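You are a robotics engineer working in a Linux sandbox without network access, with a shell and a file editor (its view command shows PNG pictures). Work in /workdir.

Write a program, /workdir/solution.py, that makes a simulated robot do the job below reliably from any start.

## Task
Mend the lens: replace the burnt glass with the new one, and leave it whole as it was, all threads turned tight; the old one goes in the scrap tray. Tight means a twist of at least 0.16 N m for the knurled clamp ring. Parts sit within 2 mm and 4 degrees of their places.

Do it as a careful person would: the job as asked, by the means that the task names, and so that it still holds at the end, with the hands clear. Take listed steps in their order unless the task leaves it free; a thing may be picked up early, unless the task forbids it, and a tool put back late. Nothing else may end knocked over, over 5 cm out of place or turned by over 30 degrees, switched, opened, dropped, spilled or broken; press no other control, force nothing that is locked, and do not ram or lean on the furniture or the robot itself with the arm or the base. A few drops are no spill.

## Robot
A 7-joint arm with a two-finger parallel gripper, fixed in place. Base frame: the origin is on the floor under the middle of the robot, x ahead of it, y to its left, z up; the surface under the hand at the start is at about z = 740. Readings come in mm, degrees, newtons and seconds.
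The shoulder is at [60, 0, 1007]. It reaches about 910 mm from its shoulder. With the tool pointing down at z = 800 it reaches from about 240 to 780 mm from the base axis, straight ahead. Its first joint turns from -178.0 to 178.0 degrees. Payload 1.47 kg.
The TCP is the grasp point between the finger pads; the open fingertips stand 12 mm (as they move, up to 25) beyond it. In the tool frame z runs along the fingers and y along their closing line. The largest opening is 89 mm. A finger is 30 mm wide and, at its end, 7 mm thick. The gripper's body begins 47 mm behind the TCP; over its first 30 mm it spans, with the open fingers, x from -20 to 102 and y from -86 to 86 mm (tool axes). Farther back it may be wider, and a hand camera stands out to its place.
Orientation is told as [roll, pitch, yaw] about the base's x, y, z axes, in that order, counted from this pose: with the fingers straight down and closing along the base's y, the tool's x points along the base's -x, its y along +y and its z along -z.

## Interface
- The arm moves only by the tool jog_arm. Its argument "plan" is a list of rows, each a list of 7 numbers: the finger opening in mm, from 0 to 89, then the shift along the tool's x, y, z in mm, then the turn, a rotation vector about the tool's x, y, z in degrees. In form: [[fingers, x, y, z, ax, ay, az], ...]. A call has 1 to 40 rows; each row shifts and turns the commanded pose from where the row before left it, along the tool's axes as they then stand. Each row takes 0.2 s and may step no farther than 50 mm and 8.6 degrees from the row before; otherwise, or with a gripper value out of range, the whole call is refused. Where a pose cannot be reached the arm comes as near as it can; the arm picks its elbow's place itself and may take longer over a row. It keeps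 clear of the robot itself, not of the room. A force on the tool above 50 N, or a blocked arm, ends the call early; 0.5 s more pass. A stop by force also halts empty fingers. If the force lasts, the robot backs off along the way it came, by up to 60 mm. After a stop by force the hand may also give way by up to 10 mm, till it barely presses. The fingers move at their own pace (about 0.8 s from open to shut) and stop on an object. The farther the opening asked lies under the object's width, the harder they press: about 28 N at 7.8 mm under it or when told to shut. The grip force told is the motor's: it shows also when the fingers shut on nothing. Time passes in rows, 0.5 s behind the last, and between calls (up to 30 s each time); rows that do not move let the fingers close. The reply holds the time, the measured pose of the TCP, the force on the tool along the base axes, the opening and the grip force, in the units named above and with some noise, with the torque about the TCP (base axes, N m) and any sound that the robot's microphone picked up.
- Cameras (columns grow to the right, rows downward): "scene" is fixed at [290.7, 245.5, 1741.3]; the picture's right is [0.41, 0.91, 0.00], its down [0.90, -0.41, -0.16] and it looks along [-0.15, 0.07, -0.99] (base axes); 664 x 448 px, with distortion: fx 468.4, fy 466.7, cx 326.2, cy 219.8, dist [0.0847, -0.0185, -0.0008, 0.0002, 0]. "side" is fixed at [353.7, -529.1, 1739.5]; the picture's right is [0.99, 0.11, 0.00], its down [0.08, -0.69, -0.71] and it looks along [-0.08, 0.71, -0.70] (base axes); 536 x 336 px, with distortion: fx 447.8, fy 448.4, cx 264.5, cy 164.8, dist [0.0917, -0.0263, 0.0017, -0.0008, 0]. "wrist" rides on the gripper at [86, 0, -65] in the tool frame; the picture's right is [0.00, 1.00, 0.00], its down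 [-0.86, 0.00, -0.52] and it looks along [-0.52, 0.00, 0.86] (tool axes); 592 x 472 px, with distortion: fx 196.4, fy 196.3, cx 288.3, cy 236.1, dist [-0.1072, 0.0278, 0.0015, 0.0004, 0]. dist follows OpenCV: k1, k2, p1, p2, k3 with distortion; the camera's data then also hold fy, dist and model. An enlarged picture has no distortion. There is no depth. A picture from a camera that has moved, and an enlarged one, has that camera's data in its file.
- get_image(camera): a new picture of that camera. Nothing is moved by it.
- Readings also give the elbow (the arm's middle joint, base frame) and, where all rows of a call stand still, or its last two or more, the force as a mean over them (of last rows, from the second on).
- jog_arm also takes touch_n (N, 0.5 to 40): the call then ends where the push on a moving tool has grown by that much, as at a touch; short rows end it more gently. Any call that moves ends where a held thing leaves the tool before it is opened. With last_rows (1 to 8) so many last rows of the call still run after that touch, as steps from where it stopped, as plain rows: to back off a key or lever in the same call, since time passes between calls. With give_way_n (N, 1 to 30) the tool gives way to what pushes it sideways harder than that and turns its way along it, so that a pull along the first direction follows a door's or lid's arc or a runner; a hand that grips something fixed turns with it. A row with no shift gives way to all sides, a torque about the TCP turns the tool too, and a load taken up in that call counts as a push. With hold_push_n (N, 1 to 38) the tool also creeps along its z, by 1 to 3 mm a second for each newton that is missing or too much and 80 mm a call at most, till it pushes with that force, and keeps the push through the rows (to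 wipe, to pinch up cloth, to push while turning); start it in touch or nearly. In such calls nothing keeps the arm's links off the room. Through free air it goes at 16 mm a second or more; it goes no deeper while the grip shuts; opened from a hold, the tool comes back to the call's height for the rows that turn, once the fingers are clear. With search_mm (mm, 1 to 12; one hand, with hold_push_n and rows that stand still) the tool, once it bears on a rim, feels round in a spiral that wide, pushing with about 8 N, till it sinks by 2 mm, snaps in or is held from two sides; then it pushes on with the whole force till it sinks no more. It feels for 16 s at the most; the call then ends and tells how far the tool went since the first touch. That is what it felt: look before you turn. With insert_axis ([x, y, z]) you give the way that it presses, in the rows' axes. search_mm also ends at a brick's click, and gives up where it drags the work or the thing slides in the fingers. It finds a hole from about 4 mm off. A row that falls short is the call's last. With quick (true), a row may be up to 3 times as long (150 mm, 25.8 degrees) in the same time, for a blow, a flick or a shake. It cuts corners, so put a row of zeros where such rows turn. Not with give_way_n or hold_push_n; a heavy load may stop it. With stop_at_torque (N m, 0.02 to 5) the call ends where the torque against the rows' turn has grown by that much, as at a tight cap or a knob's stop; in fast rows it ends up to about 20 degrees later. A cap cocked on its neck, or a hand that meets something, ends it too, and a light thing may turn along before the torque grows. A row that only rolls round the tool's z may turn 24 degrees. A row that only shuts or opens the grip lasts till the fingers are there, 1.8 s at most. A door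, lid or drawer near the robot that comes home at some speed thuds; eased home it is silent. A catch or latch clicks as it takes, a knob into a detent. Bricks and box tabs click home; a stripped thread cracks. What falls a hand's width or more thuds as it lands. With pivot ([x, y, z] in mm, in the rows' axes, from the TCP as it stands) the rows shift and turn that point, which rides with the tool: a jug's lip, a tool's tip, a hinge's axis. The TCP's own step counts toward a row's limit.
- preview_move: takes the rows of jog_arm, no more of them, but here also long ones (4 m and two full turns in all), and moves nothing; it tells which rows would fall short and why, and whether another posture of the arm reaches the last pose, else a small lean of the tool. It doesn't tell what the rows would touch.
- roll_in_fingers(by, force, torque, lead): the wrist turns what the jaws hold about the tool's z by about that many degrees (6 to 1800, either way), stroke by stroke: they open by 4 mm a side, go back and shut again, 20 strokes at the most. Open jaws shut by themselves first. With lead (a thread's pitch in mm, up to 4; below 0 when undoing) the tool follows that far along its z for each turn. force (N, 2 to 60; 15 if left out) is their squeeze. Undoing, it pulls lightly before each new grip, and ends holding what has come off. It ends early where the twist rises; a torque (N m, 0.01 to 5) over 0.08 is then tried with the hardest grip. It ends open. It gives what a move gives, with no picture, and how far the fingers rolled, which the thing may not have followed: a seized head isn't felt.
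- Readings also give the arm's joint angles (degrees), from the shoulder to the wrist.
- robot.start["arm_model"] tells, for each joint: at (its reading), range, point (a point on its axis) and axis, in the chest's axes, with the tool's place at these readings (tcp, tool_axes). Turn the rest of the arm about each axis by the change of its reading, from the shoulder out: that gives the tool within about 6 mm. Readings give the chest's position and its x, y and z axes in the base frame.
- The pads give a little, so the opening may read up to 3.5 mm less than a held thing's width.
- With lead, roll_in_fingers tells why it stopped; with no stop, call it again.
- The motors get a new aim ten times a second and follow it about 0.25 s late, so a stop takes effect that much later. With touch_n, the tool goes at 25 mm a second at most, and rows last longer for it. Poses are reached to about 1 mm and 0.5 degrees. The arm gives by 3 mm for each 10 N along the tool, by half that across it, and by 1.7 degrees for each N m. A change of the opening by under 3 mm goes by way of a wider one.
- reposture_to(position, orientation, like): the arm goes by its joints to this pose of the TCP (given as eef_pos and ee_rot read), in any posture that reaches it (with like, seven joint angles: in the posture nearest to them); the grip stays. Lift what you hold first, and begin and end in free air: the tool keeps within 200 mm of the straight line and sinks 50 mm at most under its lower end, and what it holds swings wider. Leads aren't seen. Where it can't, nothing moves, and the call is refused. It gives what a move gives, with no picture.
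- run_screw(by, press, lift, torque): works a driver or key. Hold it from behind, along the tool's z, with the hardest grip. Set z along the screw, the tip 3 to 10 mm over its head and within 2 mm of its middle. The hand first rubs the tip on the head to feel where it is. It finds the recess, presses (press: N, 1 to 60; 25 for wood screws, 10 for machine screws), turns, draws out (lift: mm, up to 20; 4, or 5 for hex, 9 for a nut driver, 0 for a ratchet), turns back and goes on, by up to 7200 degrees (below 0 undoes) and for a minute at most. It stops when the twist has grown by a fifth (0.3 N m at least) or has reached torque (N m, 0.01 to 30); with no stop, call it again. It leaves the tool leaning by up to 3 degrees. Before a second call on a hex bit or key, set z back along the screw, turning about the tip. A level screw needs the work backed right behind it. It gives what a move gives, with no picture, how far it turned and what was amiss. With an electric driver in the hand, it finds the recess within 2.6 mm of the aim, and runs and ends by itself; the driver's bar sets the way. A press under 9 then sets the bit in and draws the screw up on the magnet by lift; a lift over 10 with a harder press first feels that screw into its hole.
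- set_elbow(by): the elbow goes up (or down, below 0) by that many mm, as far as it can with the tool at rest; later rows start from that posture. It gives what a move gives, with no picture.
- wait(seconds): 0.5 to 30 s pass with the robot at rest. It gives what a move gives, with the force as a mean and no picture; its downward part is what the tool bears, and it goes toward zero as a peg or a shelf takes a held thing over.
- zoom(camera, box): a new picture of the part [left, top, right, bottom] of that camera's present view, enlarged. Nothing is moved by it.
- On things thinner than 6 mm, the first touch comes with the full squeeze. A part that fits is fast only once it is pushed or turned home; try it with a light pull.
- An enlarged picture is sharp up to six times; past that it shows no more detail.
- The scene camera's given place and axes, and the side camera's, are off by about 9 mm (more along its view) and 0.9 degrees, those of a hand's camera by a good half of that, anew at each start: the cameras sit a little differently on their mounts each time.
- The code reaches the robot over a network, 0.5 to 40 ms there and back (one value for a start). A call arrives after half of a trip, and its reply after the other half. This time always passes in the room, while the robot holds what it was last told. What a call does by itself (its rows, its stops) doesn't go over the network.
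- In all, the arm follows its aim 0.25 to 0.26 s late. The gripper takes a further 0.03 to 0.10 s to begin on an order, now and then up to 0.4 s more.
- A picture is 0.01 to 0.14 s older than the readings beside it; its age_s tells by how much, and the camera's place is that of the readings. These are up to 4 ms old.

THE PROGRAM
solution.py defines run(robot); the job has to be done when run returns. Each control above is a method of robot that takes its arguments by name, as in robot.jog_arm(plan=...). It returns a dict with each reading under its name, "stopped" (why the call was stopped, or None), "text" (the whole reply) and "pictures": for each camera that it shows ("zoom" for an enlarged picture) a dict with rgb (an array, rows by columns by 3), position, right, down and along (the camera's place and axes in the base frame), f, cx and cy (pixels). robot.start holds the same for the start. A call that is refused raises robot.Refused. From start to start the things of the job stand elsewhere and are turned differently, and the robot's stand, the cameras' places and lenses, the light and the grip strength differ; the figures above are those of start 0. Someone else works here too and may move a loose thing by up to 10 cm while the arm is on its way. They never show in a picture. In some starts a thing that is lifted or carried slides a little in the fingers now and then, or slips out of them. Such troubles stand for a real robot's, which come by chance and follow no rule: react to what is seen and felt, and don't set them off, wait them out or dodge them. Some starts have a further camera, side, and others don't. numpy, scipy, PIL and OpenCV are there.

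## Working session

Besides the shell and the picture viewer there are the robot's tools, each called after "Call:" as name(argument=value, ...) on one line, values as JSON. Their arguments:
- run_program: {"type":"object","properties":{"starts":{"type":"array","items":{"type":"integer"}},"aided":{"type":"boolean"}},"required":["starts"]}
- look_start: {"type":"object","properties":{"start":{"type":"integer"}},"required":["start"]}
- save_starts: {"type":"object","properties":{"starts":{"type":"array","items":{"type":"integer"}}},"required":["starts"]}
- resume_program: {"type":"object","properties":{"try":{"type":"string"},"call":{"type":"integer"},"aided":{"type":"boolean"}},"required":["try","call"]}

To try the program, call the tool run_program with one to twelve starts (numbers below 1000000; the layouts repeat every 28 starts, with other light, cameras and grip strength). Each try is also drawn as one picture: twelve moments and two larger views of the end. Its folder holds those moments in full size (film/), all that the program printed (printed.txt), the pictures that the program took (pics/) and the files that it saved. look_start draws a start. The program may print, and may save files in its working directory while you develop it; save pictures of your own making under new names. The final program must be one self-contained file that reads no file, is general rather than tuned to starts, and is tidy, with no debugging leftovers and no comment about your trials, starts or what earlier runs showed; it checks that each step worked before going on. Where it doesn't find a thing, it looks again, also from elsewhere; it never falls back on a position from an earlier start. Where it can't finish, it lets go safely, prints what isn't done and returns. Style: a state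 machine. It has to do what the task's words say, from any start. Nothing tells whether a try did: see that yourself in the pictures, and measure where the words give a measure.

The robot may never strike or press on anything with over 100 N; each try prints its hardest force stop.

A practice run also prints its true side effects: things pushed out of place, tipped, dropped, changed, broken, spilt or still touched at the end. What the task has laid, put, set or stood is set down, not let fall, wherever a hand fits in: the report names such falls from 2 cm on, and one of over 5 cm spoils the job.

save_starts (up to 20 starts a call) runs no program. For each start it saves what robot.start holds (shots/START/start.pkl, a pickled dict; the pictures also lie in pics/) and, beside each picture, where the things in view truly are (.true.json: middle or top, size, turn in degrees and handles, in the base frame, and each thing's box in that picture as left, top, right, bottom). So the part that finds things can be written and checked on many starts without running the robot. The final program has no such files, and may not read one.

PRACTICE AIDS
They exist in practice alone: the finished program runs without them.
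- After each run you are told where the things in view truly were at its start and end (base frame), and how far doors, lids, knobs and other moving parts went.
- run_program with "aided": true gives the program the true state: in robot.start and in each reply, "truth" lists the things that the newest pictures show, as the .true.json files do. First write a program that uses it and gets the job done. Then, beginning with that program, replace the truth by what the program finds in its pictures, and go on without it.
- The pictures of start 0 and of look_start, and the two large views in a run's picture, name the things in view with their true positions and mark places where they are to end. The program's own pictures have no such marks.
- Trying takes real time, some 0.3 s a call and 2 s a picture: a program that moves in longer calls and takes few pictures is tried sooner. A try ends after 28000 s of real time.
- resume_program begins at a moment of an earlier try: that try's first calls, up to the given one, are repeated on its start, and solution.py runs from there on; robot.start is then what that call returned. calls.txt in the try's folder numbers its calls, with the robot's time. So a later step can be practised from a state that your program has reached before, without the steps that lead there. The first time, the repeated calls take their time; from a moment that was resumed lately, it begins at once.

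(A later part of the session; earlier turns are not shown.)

```bash
cd /workdir/mine && python3 sm.py 025 | cut -c1-600; for s in 94 95 96; do grep -n "INJECT\|PRINT\|TRUTH new" ../runs/025_start$s/log.txt | cut -c1-130|tail -n +4; done; sed -n '/INJECT/,$p' ../runs/025_start95/log.txt | grep -v jog_ | cut -c1-190 | head -120
```

```text
025_start94 [I] [U] [A] [A] approach grasp SLIP search approach grasp carry carry set_down check [A] [A] [L] [L] [S] inspect | off 0.3 0.3 0.4 | Mz 0.26 | F 7.32 | odd -3.7,15.2,-49° -3.7,15.5,-50° -3.0,17.1,-40° 2.0,18.1,-29° 
025_start95 [I] [U] [A] approach [A] approach grasp SLIP search approach grasp carry carry set_down check [A] [A] [A] [A] approach search | off | Mz None | F 4.2 | odd -0.4,15.6,10° -0.7,16.0,-41° -1.3,22.2,-41° -1.3,16.3,-39° -0.8,16.6,-39° -1.6,16.3,-39° -1.2,16.7,-39° 
025_start96 [I] [U] [A] [A] approach approach grasp SLIP search [L] [L] [S] inspect | off 0.5 0.2 0.3 | Mz 0.27 | F 5.3 | odd 
204:      TRUTH new glass [200.0, 471.0, 748.0] -> [199.0, 471.0, 756.0] tilt 0 yaw 78.0
206:      TRUTH new glass [199.0, 471.0, 756.0] -> [199.0, 472.0, 789.0] tilt 0 yaw 78.0
209:      TRUTH new glass [199.0, 472.0, 789.0] -> [173.0, 498.0, 803.0] tilt 88 yaw 47.0
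211:      TRUTH new glass [173.0, 498.0, 803.0] -> [174.0, 498.0, 775.0] tilt 88 yaw 46.0
213:      TRUTH new glass [174.0, 498.0, 775.0] -> [175.0, 498.0, 763.0] tilt 88 yaw 46.0
214:    INJECT side new glass [181. 493. 765.] 88
216:      TRUTH new glass [175.0, 498.0, 763.0] -> [173.0, 495.0, 763.0] tilt 90 yaw 47.0
218:PRINT The new glass slipped out of the fingers.
361:      TRUTH new glass [174.0, 495.0, 763.0] -> [174.0, 495.0, 771.0] tilt 90 yaw 46.0
367:      TRUTH new glass [174.0, 495.0, 771.0] -> [175.0, 495.0, 805.0] tilt 90 yaw 46.0
380:      TRUTH new glass [175.0, 495.0, 805.0] -> [123.0, 539.0, 807.0] tilt 90 yaw 46.0
387:      TRUTH new glass [123.0, 539.0, 807.0] -> [124.0, 536.0, 806.0] tilt 89 yaw 47.0
389:      TRUTH new glass [124.0, 536.0, 806.0] -> [125.0, 539.0, 768.0] tilt 89 yaw 47.0
391:      TRUTH new glass [125.0, 539.0, 768.0] -> [125.0, 539.0, 763.0] tilt 89 yaw 47.0
393:      TRUTH new glass [125.0, 539.0, 763.0] -> [128.0, 541.0, 763.0] tilt 90 yaw 47.0
448:      TRUTH new glass [127.0, 540.0, 763.0] -> [128.0, 540.0, 771.0] tilt 90 yaw 47.0
451:      TRUTH new glass [128.0, 540.0, 771.0] -> [127.0, 542.0, 803.0] tilt 90 yaw 47.0
456:      TRUTH new glass [127.0, 542.0, 803.0] -> [164.0, 505.0, 805.0] tilt 90 yaw 32.0
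463:      TRUTH new glass [164.0, 505.0, 805.0] -> [165.0, 509.0, 805.0] tilt 90 yaw 33.0
465:      TRUTH new glass [165.0, 509.0, 805.0] -> [164.0, 509.0, 771.0] tilt 91 yaw 33.0
467:      TRUTH new glass [164.0, 509.0, 771.0] -> [165.0, 508.0, 763.0] tilt 91 yaw 33.0
495:      TRUTH new glass [165.0, 509.0, 763.0] -> [165.0, 509.0, 772.0] tilt 90 yaw 33.0
498:      TRUTH new glass [165.0, 509.0, 772.0] -> [165.0, 509.0, 804.0] tilt 90 yaw 33.0
502:      TRUTH new glass [165.0, 509.0, 804.0] -> [166.0, 508.0, 789.0] tilt 1 yaw 21.0
509:      TRUTH new glass [166.0, 508.0, 789.0] -> [162.0, 508.0, 788.0] tilt 1 yaw 21.0
511:      TRUTH new glass [162.0, 508.0, 788.0] -> [163.0, 509.0, 753.0] tilt 0 yaw 21.0
513:      TRUTH new glass [163.0, 509.0, 753.0] -> [163.0, 510.0, 748.0] tilt 0 yaw 21.0
519:PRINT The new glass is set aside.
531:      TRUTH new glass [163.0, 510.0, 748.0] -> [164.0, 509.0, 756.0] tilt 0 yaw 21.0
534:      TRUTH new glass [164.0, 509.0, 756.0] -> [295.0, 547.0, 833.0] tilt 0 yaw 21.0
541:      TRUTH new glass [295.0, 547.0, 833.0] -> [293.0, 546.0, 822.0] tilt 0 yaw 21.0
543:      TRUTH new glass [293.0, 546.0, 822.0] -> [293.0, 548.0, 822.0] tilt 0 yaw 21.0
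548:      TRUTH new glass [293.0, 548.0, 821.0] -> [294.0, 549.0, 818.0] tilt 0 yaw 21.0
550:      TRUTH new glass [294.0, 549.0, 818.0] -> [294.0, 549.0, 814.0] tilt 1 yaw 22.0
562:PRINT The new glass is fitted to the lens.
608:PRINT The thrust ring is fitted to the lens.
723:PRINT The clamp ring is fitted to the lens.
730:PRINT The lens is mended.
206:      TRUTH new glass [152.0, 444.0, 748.0] -> [152.0, 444.0, 756.0] tilt 0 yaw 65.0
208:      TRUTH new glass [152.0, 444.0, 756.0] -> [152.0, 444.0, 790.0] tilt 0 yaw 65.0
211:      TRUTH new glass [152.0, 444.0, 790.0] -> [158.0, 453.0, 804.0] tilt 88 yaw 47.0
213:      TRUTH new glass [158.0, 453.0, 804.0] -> [159.0, 452.0, 776.0] tilt 88 yaw 47.0
215:      TRUTH new glass [159.0, 452.0, 776.0] -> [159.0, 452.0, 767.0] tilt 88 yaw 47.0
216:    INJECT side new glass [164. 447. 768.] 88
218:      TRUTH new glass [159.0, 452.0, 767.0] -> [156.0, 442.0, 763.0] tilt 90 yaw 48.0
220:PRINT The new glass slipped out of the fingers.
352:      TRUTH new glass [156.0, 443.0, 763.0] -> [155.0, 442.0, 770.0] tilt 90 yaw 47.0
358:      TRUTH new glass [155.0, 442.0, 770.0] -> [156.0, 443.0, 804.0] tilt 90 yaw 47.0
364:      TRUTH new glass [156.0, 443.0, 804.0] -> [37.0, 704.0, 803.0] tilt 92 yaw 47.0
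372:      TRUTH new glass [38.0, 703.0, 803.0] -> [38.0, 703.0, 768.0] tilt 92 yaw 48.0
374:      TRUTH new glass [38.0, 703.0, 768.0] -> [37.0, 704.0, 763.0] tilt 92 yaw 48.0
376:      TRUTH new glass [37.0, 704.0, 763.0] -> [36.0, 705.0, 763.0] tilt 90 yaw 48.0
415:      TRUTH new glass [37.0, 705.0, 763.0] -> [37.0, 705.0, 770.0] tilt 90 yaw 48.0
418:      TRUTH new glass [37.0, 705.0, 770.0] -> [36.0, 704.0, 803.0] tilt 90 yaw 48.0
424:      TRUTH new glass [36.0, 704.0, 803.0] -> [48.0, 703.0, 806.0] tilt 90 yaw 48.0
431:      TRUTH new glass [48.0, 703.0, 806.0] -> [49.0, 703.0, 807.0] tilt 92 yaw 48.0
433:      TRUTH new glass [49.0, 703.0, 807.0] -> [48.0, 702.0, 769.0] tilt 92 yaw 48.0
435:      TRUTH new glass [48.0, 702.0, 769.0] -> [48.0, 702.0, 763.0] tilt 92 yaw 48.0
437:      TRUTH new glass [48.0, 702.0, 763.0] -> [47.0, 703.0, 763.0] tilt 90 yaw 48.0
468:      TRUTH new glass [47.0, 703.0, 763.0] -> [48.0, 703.0, 771.0] tilt 90 yaw 48.0
471:      TRUTH new glass [48.0, 703.0, 771.0] -> [47.0, 703.0, 806.0] tilt 90 yaw 48.0
477:      TRUTH new glass [47.0, 703.0, 806.0] -> [48.0, 703.0, 804.0] tilt 90 yaw 48.0
485:      TRUTH new glass [48.0, 703.0, 805.0] -> [48.0, 702.0, 769.0] tilt 91 yaw 48.0
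487:      TRUTH new glass [48.0, 702.0, 769.0] -> [49.0, 703.0, 763.0] tilt 91 yaw 48.0
518:      TRUTH new glass [47.0, 703.0, 763.0] -> [47.0, 701.0, 770.0] tilt 90 yaw 48.0
521:      TRUTH new glass [47.0, 701.0, 770.0] -> [46.0, 702.0, 804.0] tilt 90 yaw 48.0
528:      TRUTH new glass [46.0, 702.0, 804.0] -> [47.0, 703.0, 806.0] tilt 90 yaw 48.0
536:      TRUTH new glass [48.0, 702.0, 806.0] -> [49.0, 703.0, 768.0] tilt 92 yaw 47.0
538:      TRUTH new glass [49.0, 703.0, 768.0] -> [49.0, 703.0, 763.0] tilt 92 yaw 47.0
540:      TRUTH new glass [49.0, 703.0, 763.0] -> [49.0, 703.0, 763.0] tilt 90 yaw 48.0
570:      TRUTH new glass [48.0, 703.0, 763.0] -> [48.0, 703.0, 769.0] tilt 90 yaw 48.0
573:      TRUTH new glass [48.0, 703.0, 769.0] -> [49.0, 702.0, 805.0] tilt 90 yaw 48.0
585:      TRUTH new glass [49.0, 702.0, 805.0] -> [47.0, 703.0, 805.0] tilt 91 yaw 48.0
587:      TRUTH new glass [47.0, 703.0, 805.0] -> [47.0, 702.0, 768.0] tilt 91 yaw 48.0
589:      TRUTH new glass [47.0, 702.0, 768.0] -> [48.0, 703.0, 763.0] tilt 91 yaw 48.0
772:PRINT Stopped: the new glass was not found.
773:PRINT Not done: the new glass is not fitted to the lens.
774:PRINT Not done: the thrust ring is not fitted to the lens.
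775:PRINT Not done: the clamp ring is not fitted to the lens.
208:      TRUTH new glass [56.0, 641.0, 748.0] -> [57.0, 642.0, 755.0] tilt 0 yaw 72.0
212:      TRUTH new glass [57.0, 642.0, 755.0] -> [56.0, 640.0, 789.0] tilt 0 yaw 72.0
219:      TRUTH new glass [56.0, 640.0, 789.0] -> [97.0, 636.0, 747.0] tilt 0 yaw 78.0
221:PRINT The new glass slipped out of the fingers.
239:      TRUTH new glass [97.0, 636.0, 748.0] -> [96.0, 636.0, 756.0] tilt 0 yaw 78.0
242:      TRUTH new glass [96.0, 636.0, 756.0] -> [293.0, 476.0, 835.0] tilt 0 yaw 78.0
249:      TRUTH new glass [293.0, 476.0, 835.0] -> [293.0, 478.0, 822.0] tilt 0 yaw 78.0
253:      TRUTH new glass [293.0, 477.0, 821.0] -> [294.0, 477.0, 814.0] tilt 0 yaw 78.0
262:PRINT The new glass is fitted to the lens.
296:PRINT The thrust ring is fitted to the lens.
400:PRINT The clamp ring is fitted to the lens.
407:PRINT The lens is mended.
    INJECT side new glass [164. 447. 768.] 88
      TRUTH new glass [159.0, 452.0, 767.0] -> [156.0, 442.0, 763.0] tilt 90 yaw 48.0
PRINT The new glass slipped out of the fingers.
STATE search new glass LENS cpu 33
  145 get_image {'camera': 'wrist'}
  146 zoom {'camera': 'wrist', 'box': [232, 263, 331, 342]}
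    FIT new glass top [152.11 450.09 759.38] tilt 19.1 sup 0.12 like True dguess [-0.2  9.4  4.4] cpu 0.2 err [ -2.3   6.2 -10.7] ttilt 90
    FIT new glass top [172.28 435.55 762.37] tilt 90.2 sup 0.00 like True dguess [12.5 -5.1 -0.6] cpu 0.1 err [ 8.8 -5.9 -0.6] ttilt 90
    FIT new glass top [154.69 445.44 768.12] tilt 59.9 sup 0.21 like True dguess [-1.9  4.8  2.6] cpu 0.3 err [ 3.  -1.4  1.4] ttilt 90
  147 zoom {'camera': 'wrist', 'box': [266, 177, 364, 256]}
    FIT new glass top [ 86.91 565.93 759.32] tilt 17.3 sup 0.11 like True dguess [-1.4 -8.7  4.3] cpu 0.4 err [-67.9 125.8 -10.8] ttilt 90
    FIT new glass top [ 89.13 571.14 756.15] tilt 93.6 sup 0.16 like True dguess [-6.6 -3.5 -6.9] cpu 0.3 err [-59.4 129.3  -6.4] ttilt 90
    FIT new glass top [114.78 572.31 761.56] tilt 60.9 sup 0.21 like False dguess [22.2 -2.3 -3.9] cpu 0.4 err [-47.1 127.4  -5.1] ttilt 90
  148 zoom {'camera': 'wrist', 'box': [290, 179, 389, 258]}
    FIT new glass top [127.57 581.24 754.33] tilt 0.7 sup 0.20 like False dguess [  9.3 -21.4  -0.7] cpu 0.4 err [-28.5 139.2 -16.2] ttilt 90
    FIT new glass top [126.86 579.75 765.9 ] tilt 91.3 sup 0.32 like False dguess [  1.1 -22.9   2.9] cpu 0.3 err [-33.2 131.4   3.1] ttilt 90
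    FIT new glass top [128.59 569.26 777.91] tilt 37.3 sup 0.22 like False dguess [  6.  -33.4  12.4] cpu 0.3 err [-31.9 127.    8.9] ttilt 90
  149 zoom {'camera': 'wrist', 'box': [333, 266, 469, 374]}
    FIT new glass top [255.33 526.73 829.33] tilt 15.7 sup 0.22 like True dguess [-2.9 14.1  6.3] cpu 0.3 err [97.3 84.8 59.1] ttilt 90
    FIT new glass top [266.83 532.82 844.21] tilt 86.8 sup 0.30 like True dguess [ 1.1 20.2 13.2] cpu 0.3 err [107.1  84.3  80.8] ttilt 90
    FIT new glass top [266.11 514.23 845.11] tilt 35.3 sup 0.31 like False dguess [ 3.5  1.6 11.6] cpu 0.3 err [106.7  69.6  76. ] ttilt 90
  151 get_image {'camera': 'wrist'}
  152 zoom {'camera': 'wrist', 'box': [276, 121, 375, 199]}
    FIT new glass top [154.29 455.07 763.9 ] tilt 13.4 sup 0.13 like True dguess [-2.   8.4  8.9] cpu 0.5 err [-3.4 12.5 -6.4] ttilt 90
    FIT new glass top [167.31 463.59 757.59] tilt 95.8 sup 0.00 like True dguess [ 3.5 16.9 -5.4] cpu 0.2 err [ 3.9 20.9 -4.7] ttilt 90
    FIT new glass top [151.88 448.09 758.03] tilt 60.4 sup 0.21 like True dguess [-8.7  1.4 -7.5] cpu 0.6 err [ 1.6  3.  -8.7] ttilt 90
  153 zoom {'camera': 'wrist', 'box': [343, 165, 442, 243]}
    FIT new glass top [127.69 589.36 746.63] tilt 0.4 sup 0.18 like False dguess [  7.4 -15.3  -8.4] cpu 0.7 err [-28.3 147.4 -23.9] ttilt 90
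    FIT new glass top [115.15 578.11 755.34] tilt 91.1 sup 0.32 like False dguess [-12.6 -26.5  -7.7] cpu 0.6 err [-35.5 141.4  -7.5] ttilt 90
    FIT new glass top [128.99 577.63 767.9 ] tilt 31.8 sup 0.20 like False dguess [  4.4 -27.    2.4] cpu 0.7 err [-28.5 139.3  -1.5] ttilt 90
  154 zoom {'camera': 'wrist', 'box': [348, 144, 447, 223]}
    FIT new glass top [ 94.28 563.04 765.06] tilt 21.0 sup 0.10 like True dguess [  4.  -13.6  10.1] cpu 0.5 err [-64.2 122.1  -4.9] ttilt 90
    FIT new glass top [ 94.17 591.26 767.78] tilt 91.2 sup 0.20 like True dguess [-3.6 14.6  4.8] cpu 0.6 err [-57.9 155.6   4.9] ttilt 90
    FIT new glass top [ 93.08 592.42 754.75] tilt 33.7 sup 0.15 like True dguess [ -1.5  15.8 -10.7] cpu 0.5 err [-64.  146.4 -14.5] ttilt 90
  155 zoom {'camera': 'wrist', 'box': [265, 200, 364, 279]}
    FIT new glass top [253.36 499.1  833.1 ] tilt 9.8 sup 0.52 like False dguess [ -4.9 -13.6  10.1] cpu 0.6 err [97.5 58.4 62.7] ttilt 90
    FIT new glass top [250.79 497.77 827.83] tilt 87.0 sup 0.33 like False dguess [-15.  -14.9  -3.2] cpu 0.3 err [100.1  61.   64.4] ttilt 90
    FIT new glass top [245.89 490.06 837.62] tilt 58.0 sup 0.46 like False dguess [-16.7 -22.6   4.1] cpu 0.6 err [93.8 53.1 70.6] ttilt 90
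  157 get_image {'camera': 'wrist'}
  158 zoom {'camera': 'wrist', 'box': [156, 135, 260, 218]}
    FIT new glass top [153.73 445.28 765.97] tilt 17.2 sup 0.17 like True dguess [-0.5  6.6 11. ] cpu 0.5 err [-4.5  3.5 -4.2] ttilt 90
    FIT new glass top [159.62 438.71 762.67] tilt 89.2 sup 0.53 like True dguess [-2.1  0.1 -0.3] cpu 1.0 err [-1.9  1.8 -0.4] ttilt 90
    FIT new glass top [153.81 445.18 765.37] tilt 63.4 sup 0.24 like True dguess [-4.8  6.5 -0.1] cpu 0.4 err [ 2.3 -1.8 -1. ] ttilt 90
  159 zoom {'camera': 'wrist', 'box': [221, 13, 358, 122]}
    FIT new glass top [ 87.58 569.87 754.05] tilt 3.5 sup 0.14 like True dguess [ -0.7 -12.8  -1. ] cpu 0.4 err [-68.2 127.5 -16.4] ttilt 90
    FIT new glass top [105.37 580.53 758.22] tilt 90.3 sup 0.00 like True dguess [ 9.6 -2.1 -4.8] cpu 0.2 err [-58.1 138.   -4.7] ttilt 90
    FIT new glass top [ 92.09 595.72 761.81] tilt 59.4 sup 0.16 like True dguess [-0.5 13.1 -3.7] cpu 0.4 err [-65.3 147.4  -5. ] ttilt 90
  160 zoom {'camera': 'wrist', 'box': [233, 203, 348, 294]}
    FIT new glass top [241.16 518.7  834.51] tilt 8.1 sup 0.57 like False dguess [-17.1   6.   11.5] cpu 0.6 err [86.1 76.3 64.1] ttilt 90
    FIT new glass top [238.22 521.02 828.31] tilt 89.8 sup 0.39 like False dguess [-27.6   8.4  -2.7] cpu 0.3 err [88.7 75.3 65.3] ttilt 90
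    FIT new glass top [231.81 521.54 842.08] tilt 59.8 sup 0.52 like False dguess [-30.8   8.9   8.6] cpu 0.7 err [81.4 76.2 75.3] ttilt 90
  162 get_image {'camera': 'wrist'}
  163 zoom {'camera': 'wrist', 'box': [220, 257, 319, 336]}
    FIT new glass top [143.32 583.29 762.7 ] tilt 4.8 sup 0.21 like False dguess [ 17.  -25.4   7.7] cpu 0.4 err [-12.4 141.9  -7.8] ttilt 90
    FIT new glass top [153.89 578.67 767.86] tilt 92.4 sup 0.20 like False dguess [ 20.1 -30.    4.9] cpu 0.3 err [ -8.5 140.6   5.2] ttilt 90
    FIT new glass top [145.67 585.61 766.56] tilt 61.4 sup 0.20 like False dguess [ 15.1 -23.    1.1] cpu 0.4 err [-16.9 143.9  -0. ] ttilt 90
  164 zoom {'camera': 'wrist', 'box': [257, 186, 356, 265]}
    FIT new glass top [234.99 519.86 768.25] tilt 9.4 sup 0.37 like False dguess [-7.3 27.2 13.3] cpu 0.5 err [77.8 78.  -2.1] ttilt 90
    FIT new glass top [245.14 507.27 760.46] tilt 88.8 sup 0.26 like False dguess [-4.6 14.6 -2.5] cpu 0.5 err [83.9 70.7 -2.7] ttilt 90
    FIT new glass top [238.11 514.07 771.19] tilt 31.3 sup 0.34 like False dguess [-8.5 21.4  5.7] cpu 0.6 err [81.  75.8  1.8] ttilt 90
  165 zoom {'camera': 'wrist', 'box': [233, 203, 348, 294]}
    FIT new glass top [272.18 509.37 829.93] tilt 14.2 sup 0.53 like False dguess [13.9 -3.3  6.9] cpu 0.8 err [115.1  65.9  59.7] ttilt 90
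    FIT new glass top [281.78 507.72 831.56] tilt 87.0 sup 0.49 like False dguess [16.  -4.9  0.6] cpu 0.6 err [118.6  67.9  68.2] ttilt 90
    FIT new glass top [283.18 505.93 835.52] tilt 61.5 sup 0.55 like False dguess [20.6 -6.7  2. ] cpu 0.6 err [120.9  66.1  68.9] ttilt 90
  167 get_image {'camera': 'wrist'}
  168 zoom {'camera': 'wrist', 'box': [224, 199, 323, 277]}
    FIT new glass top [160.35 439.52 764.93] tilt 16.0 sup 0.12 like True dguess [-1.9 -1.1  9.9] cpu 0.3 err [ 4.2 -0.4 -5.3] ttilt 90
    FIT new glass top [167.51 441.46 758.23] tilt 89.7 sup 0.22 like True dguess [-2.3  0.8 -4.8] cpu 0.3 err [17.8 -4.6 -4.8] ttilt 90
    FIT new glass top [153.48 441.7  766.15] tilt 62.6 sup 0.19 like True dguess [-13.1   1.    0.7] cpu 0.3 err [ 3.3 -3.5 -0.3] ttilt 90
  169 zoom {'camera': 'wrist', 'box': [325, 207, 424, 286]}
    FIT new glass top [ 92.05 605.97 757.15] tilt 18.5 sup 0.13 like False dguess [-22.2   3.3   2.2] cpu 0.3 err [-63.5 166.3 -13. ] ttilt 90
    FIT new glass top [ 96.04 611.79 761.02] tilt 84.7 sup 0.17 like False dguess [-25.7   9.1  -2. ] cpu 0.3 err [-64.2 163.7  -2.7] ttilt 90
    FIT new glass top [ 88.08 600.8  774.12] tilt 34.4 sup 0.16 like False dguess [-30.5  -1.9   8.6] cpu 0.3 err [-63.7 158.3   4.9] ttilt 90
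  170 zoom {'camera': 'wrist', 'box': [322, 187, 421, 266]}
    FIT new glass top [111.57 566.9  770.23] tilt 18.2 sup 0.20 like False dguess [27.3 -7.8 15.2] cpu 0.3 err [-4.610e+01  1.233e+02  1.000e-01] ttilt 90
    FIT new glass top [ 83.56 591.96 765.13] tilt 92.4 sup 0.17 like False dguess [-8.2 17.3  2.1] cpu 0.3 err [-67.  155.2   2.4] ttilt 90
    FIT new glass top [107.98 568.84 764.4 ] tilt 34.4 sup 0.28 like False dguess [19.4 -5.8 -1.1] cpu 0.3 err [-51.5 124.4  -4.8] ttilt 90
  171 zoom {'camera': 'wrist', 'box': [353, 249, 451, 327]}
    FIT new glass top [161.51 707.08 760.37] tilt 16.1 sup 0.22 like True dguess [-14.8  -9.6   5.4] cpu 0.4 err [  4.3 263.4  -9.8] ttilt 90
    FIT new glass top [174.75 736.27 766.61] tilt 90.9 sup 0.18 like True dguess [-9.  19.6  3.6] cpu 0.4 err [ 18.8 286.8   3.7] ttilt 90
    FIT new glass top [177.63 714.49 770.03] tilt 58.2 sup 0.18 like True dguess [-3.  -2.2  4.5] cpu 0.4 err [ 17.4 277.2   3.1] ttilt 90
  172 zoom {'camera': 'wrist', 'box': [243, 281, 342, 360]}
    FIT new glass top [238.62 498.67 828.15] tilt 15.8 sup 0.50 like False dguess [-19.7 -14.    5.2] cpu 0.7 err [84.1 58.  57.9] ttilt 90
    FIT new glass top [216.17 494.05 840.48] tilt 94.6 sup 0.44 like False dguess [-49.6 -18.6   9.5] cpu 0.7 err [66.8 55.4 78.1] ttilt 90
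    FIT new glass top [247.89 505.17 827.66] tilt 61.8 sup 0.51 like False dguess [-14.7  -7.5  -5.8] cpu 0.7 err [85.7 60.7 61.1] ttilt 90
  174 get_image {'camera': 'wrist'}
  175 zoom {'camera': 'wrist', 'box': [279, 291, 377, 370]}
    FIT new glass top [145.43 570.37 764.36] tilt 13.9 sup 0.18 like False dguess [ 17.2 -32.3   9.4] cpu 0.6 err [-12.4 128.5  -5.9] ttilt 90
    FIT new glass top [144.97 567.07 766.51] tilt 88.8 sup 0.15 like False dguess [  9.2 -35.6   3.5] cpu 0.7 err [-16.1 130.6   3.4] ttilt 90
    FIT new glass top [126.28 600.92 749.68] tilt 62.8 sup 0.18 like False dguess [ -6.3  -1.7 -15.8] cpu 0.6 err [-28.1 152.4 -16.7] ttilt 90
  176 zoom {'camera': 'wrist', 'box': [306, 244, 405, 323]}
    FIT new glass top [149.76 453.64 748.3 ] tilt 12.3 sup 0.31 like True dguess [-2.5  3.  -6.7] cpu 0.3 err [ -7.8  12.2 -22. ] ttilt 90
    FIT new glass top [155.87 447.08 767.11] tilt 88.8 sup 0.36 like True dguess [-3.9 -3.6  4.1] cpu 0.3 err [ 5.3 -0.   4. ] ttilt 90
    FIT new glass top [155.68 442.16 765.98] tilt 60.6 sup 0.26 like True dguess [-0.9 -8.5  0.5] cpu 0.3 err [ 3.9 -4.9 -0.7] ttilt 90
  177 zoom {'camera': 'wrist', 'box': [243, 283, 341, 361]}
    FIT new glass top [272.66 491.54 827.32] tilt 12.2 sup 0.51 like False dguess [ 14.4 -21.1   4.3] cpu 0.9 err [115.8  50.9  57. ] ttilt 90
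    FIT new glass top [273.33 487.76 839.35] tilt 86.4 sup 0.44 like False dguess [  7.6 -24.9   8.4] cpu 0.9 err [119.8  38.7  75.9] ttilt 90
    FIT new glass top [273.63 489.55 840.29] tilt 63.8 sup 0.53 like False dguess [ 11.1 -23.1   6.8] cpu 1.0 err [119.3  41.   74. ] ttilt 90
  179 get_image {'camera': 'wrist'}
  180 zoom {'camera': 'wrist', 'box': [193, 246, 292, 325]}
    FIT new glass top [149.38 443.4  764.41] tilt 14.5 sup 0.49 like True dguess [-10.9   8.7   9.4] cpu 0.9 err [-5.4  2.9 -5.9] ttilt 90
    FIT new glass top [149.3  443.98 762.73] tilt 89.9 sup 0.67 like True dguess [-18.5   9.3  -0.3] cpu 0.9 err [-1.2 -3.2 -0.3] ttilt 90
    FIT new glass top [147.58 443.19 768.26] tilt 57.1 sup 0.29 like True dguess [-17.    8.5   2.8] cpu 0.5 err [-2.9 -1.8  1.2] ttilt 90
    BENCH ('plate', ([258.0, 513.0], 43.5)) ('card', ([375.0, 664.0], 45.0)) ('tray', ([406.0, 367.0], 141.0)) ('pad', ([122.0, 615.0], 43.5))
STATE approach new glass LENS cpu 90
  181 preview_move {'rows': 5, 'g': 89.0, 'd': [-242.6, -70.4, 150.6, -0.2, 45.2, 30.8]}
  184 zoom {'camera': 'wrist', 'box': [224, 192, 354, 295]}
    FIT new glass top [160.98 437.43 761.51] tilt 89.3 sup 0.64 like True dguess [ 1.   3.6 -1.5] cpu 0.8 err [-0.5  0.6 -1.6] ttilt 90
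  185 zoom {'camera': 'wrist', 'box': [199, 172, 379, 316]}
    FIT new glass top [160.94 437.62 761.31] tilt 89.4 sup 0.00 like True dguess [ 1.   3.7 -1.7] cpu 0.6 err [-0.5  0.7 -1.8] ttilt 90
    FIT new glass top [150.9  452.22 753.55] tilt 14.4 sup 0.14 like True dguess [-3.6 13.2 -1.5] cpu 0.4 err [ -5.1  12.1 -16.7] ttilt 90
    FIT new glass top [168.32 427.77 759.11] tilt 87.6 sup 0.00 like True dguess [  6.3 -11.2  -3.9] cpu 0.1 err [  4.8 -14.4  -4.2] ttilt 90
    FIT new glass top [160.16 438.11 755.1 ] tilt 63.8 sup 0.25 like True dguess [  1.4  -0.9 -10.4] cpu 0.5 err [  8.9  -8.7 -11.2] ttilt 90
STATE grasp new glass LENS cpu 93
  186 preview_move {'rows': 2, 'g': 60.0, 'd': [-3.1, 0.9, 42.6, -0.1, 0.0, 0.0]}
      TRUTH new glass [156.0, 443.0, 763.0] -> [155.0, 442.0, 770.0] tilt 90 yaw 47.0
STATE carry new glass LENS cpu 93
    BENCH ('plate', ([258.0, 513.0], 43.5)) ('card', ([375.0, 664.0], 45.0)) ('tray', ([406.0, 367.0], 141.0)) ('pad', ([122.0, 615.0], 43.5))
    HOLD [-0.71 -0.47 15.96] [-0.708 -0.002 -0.706] target None
STATE carry new glass ASIDE cpu 93
```

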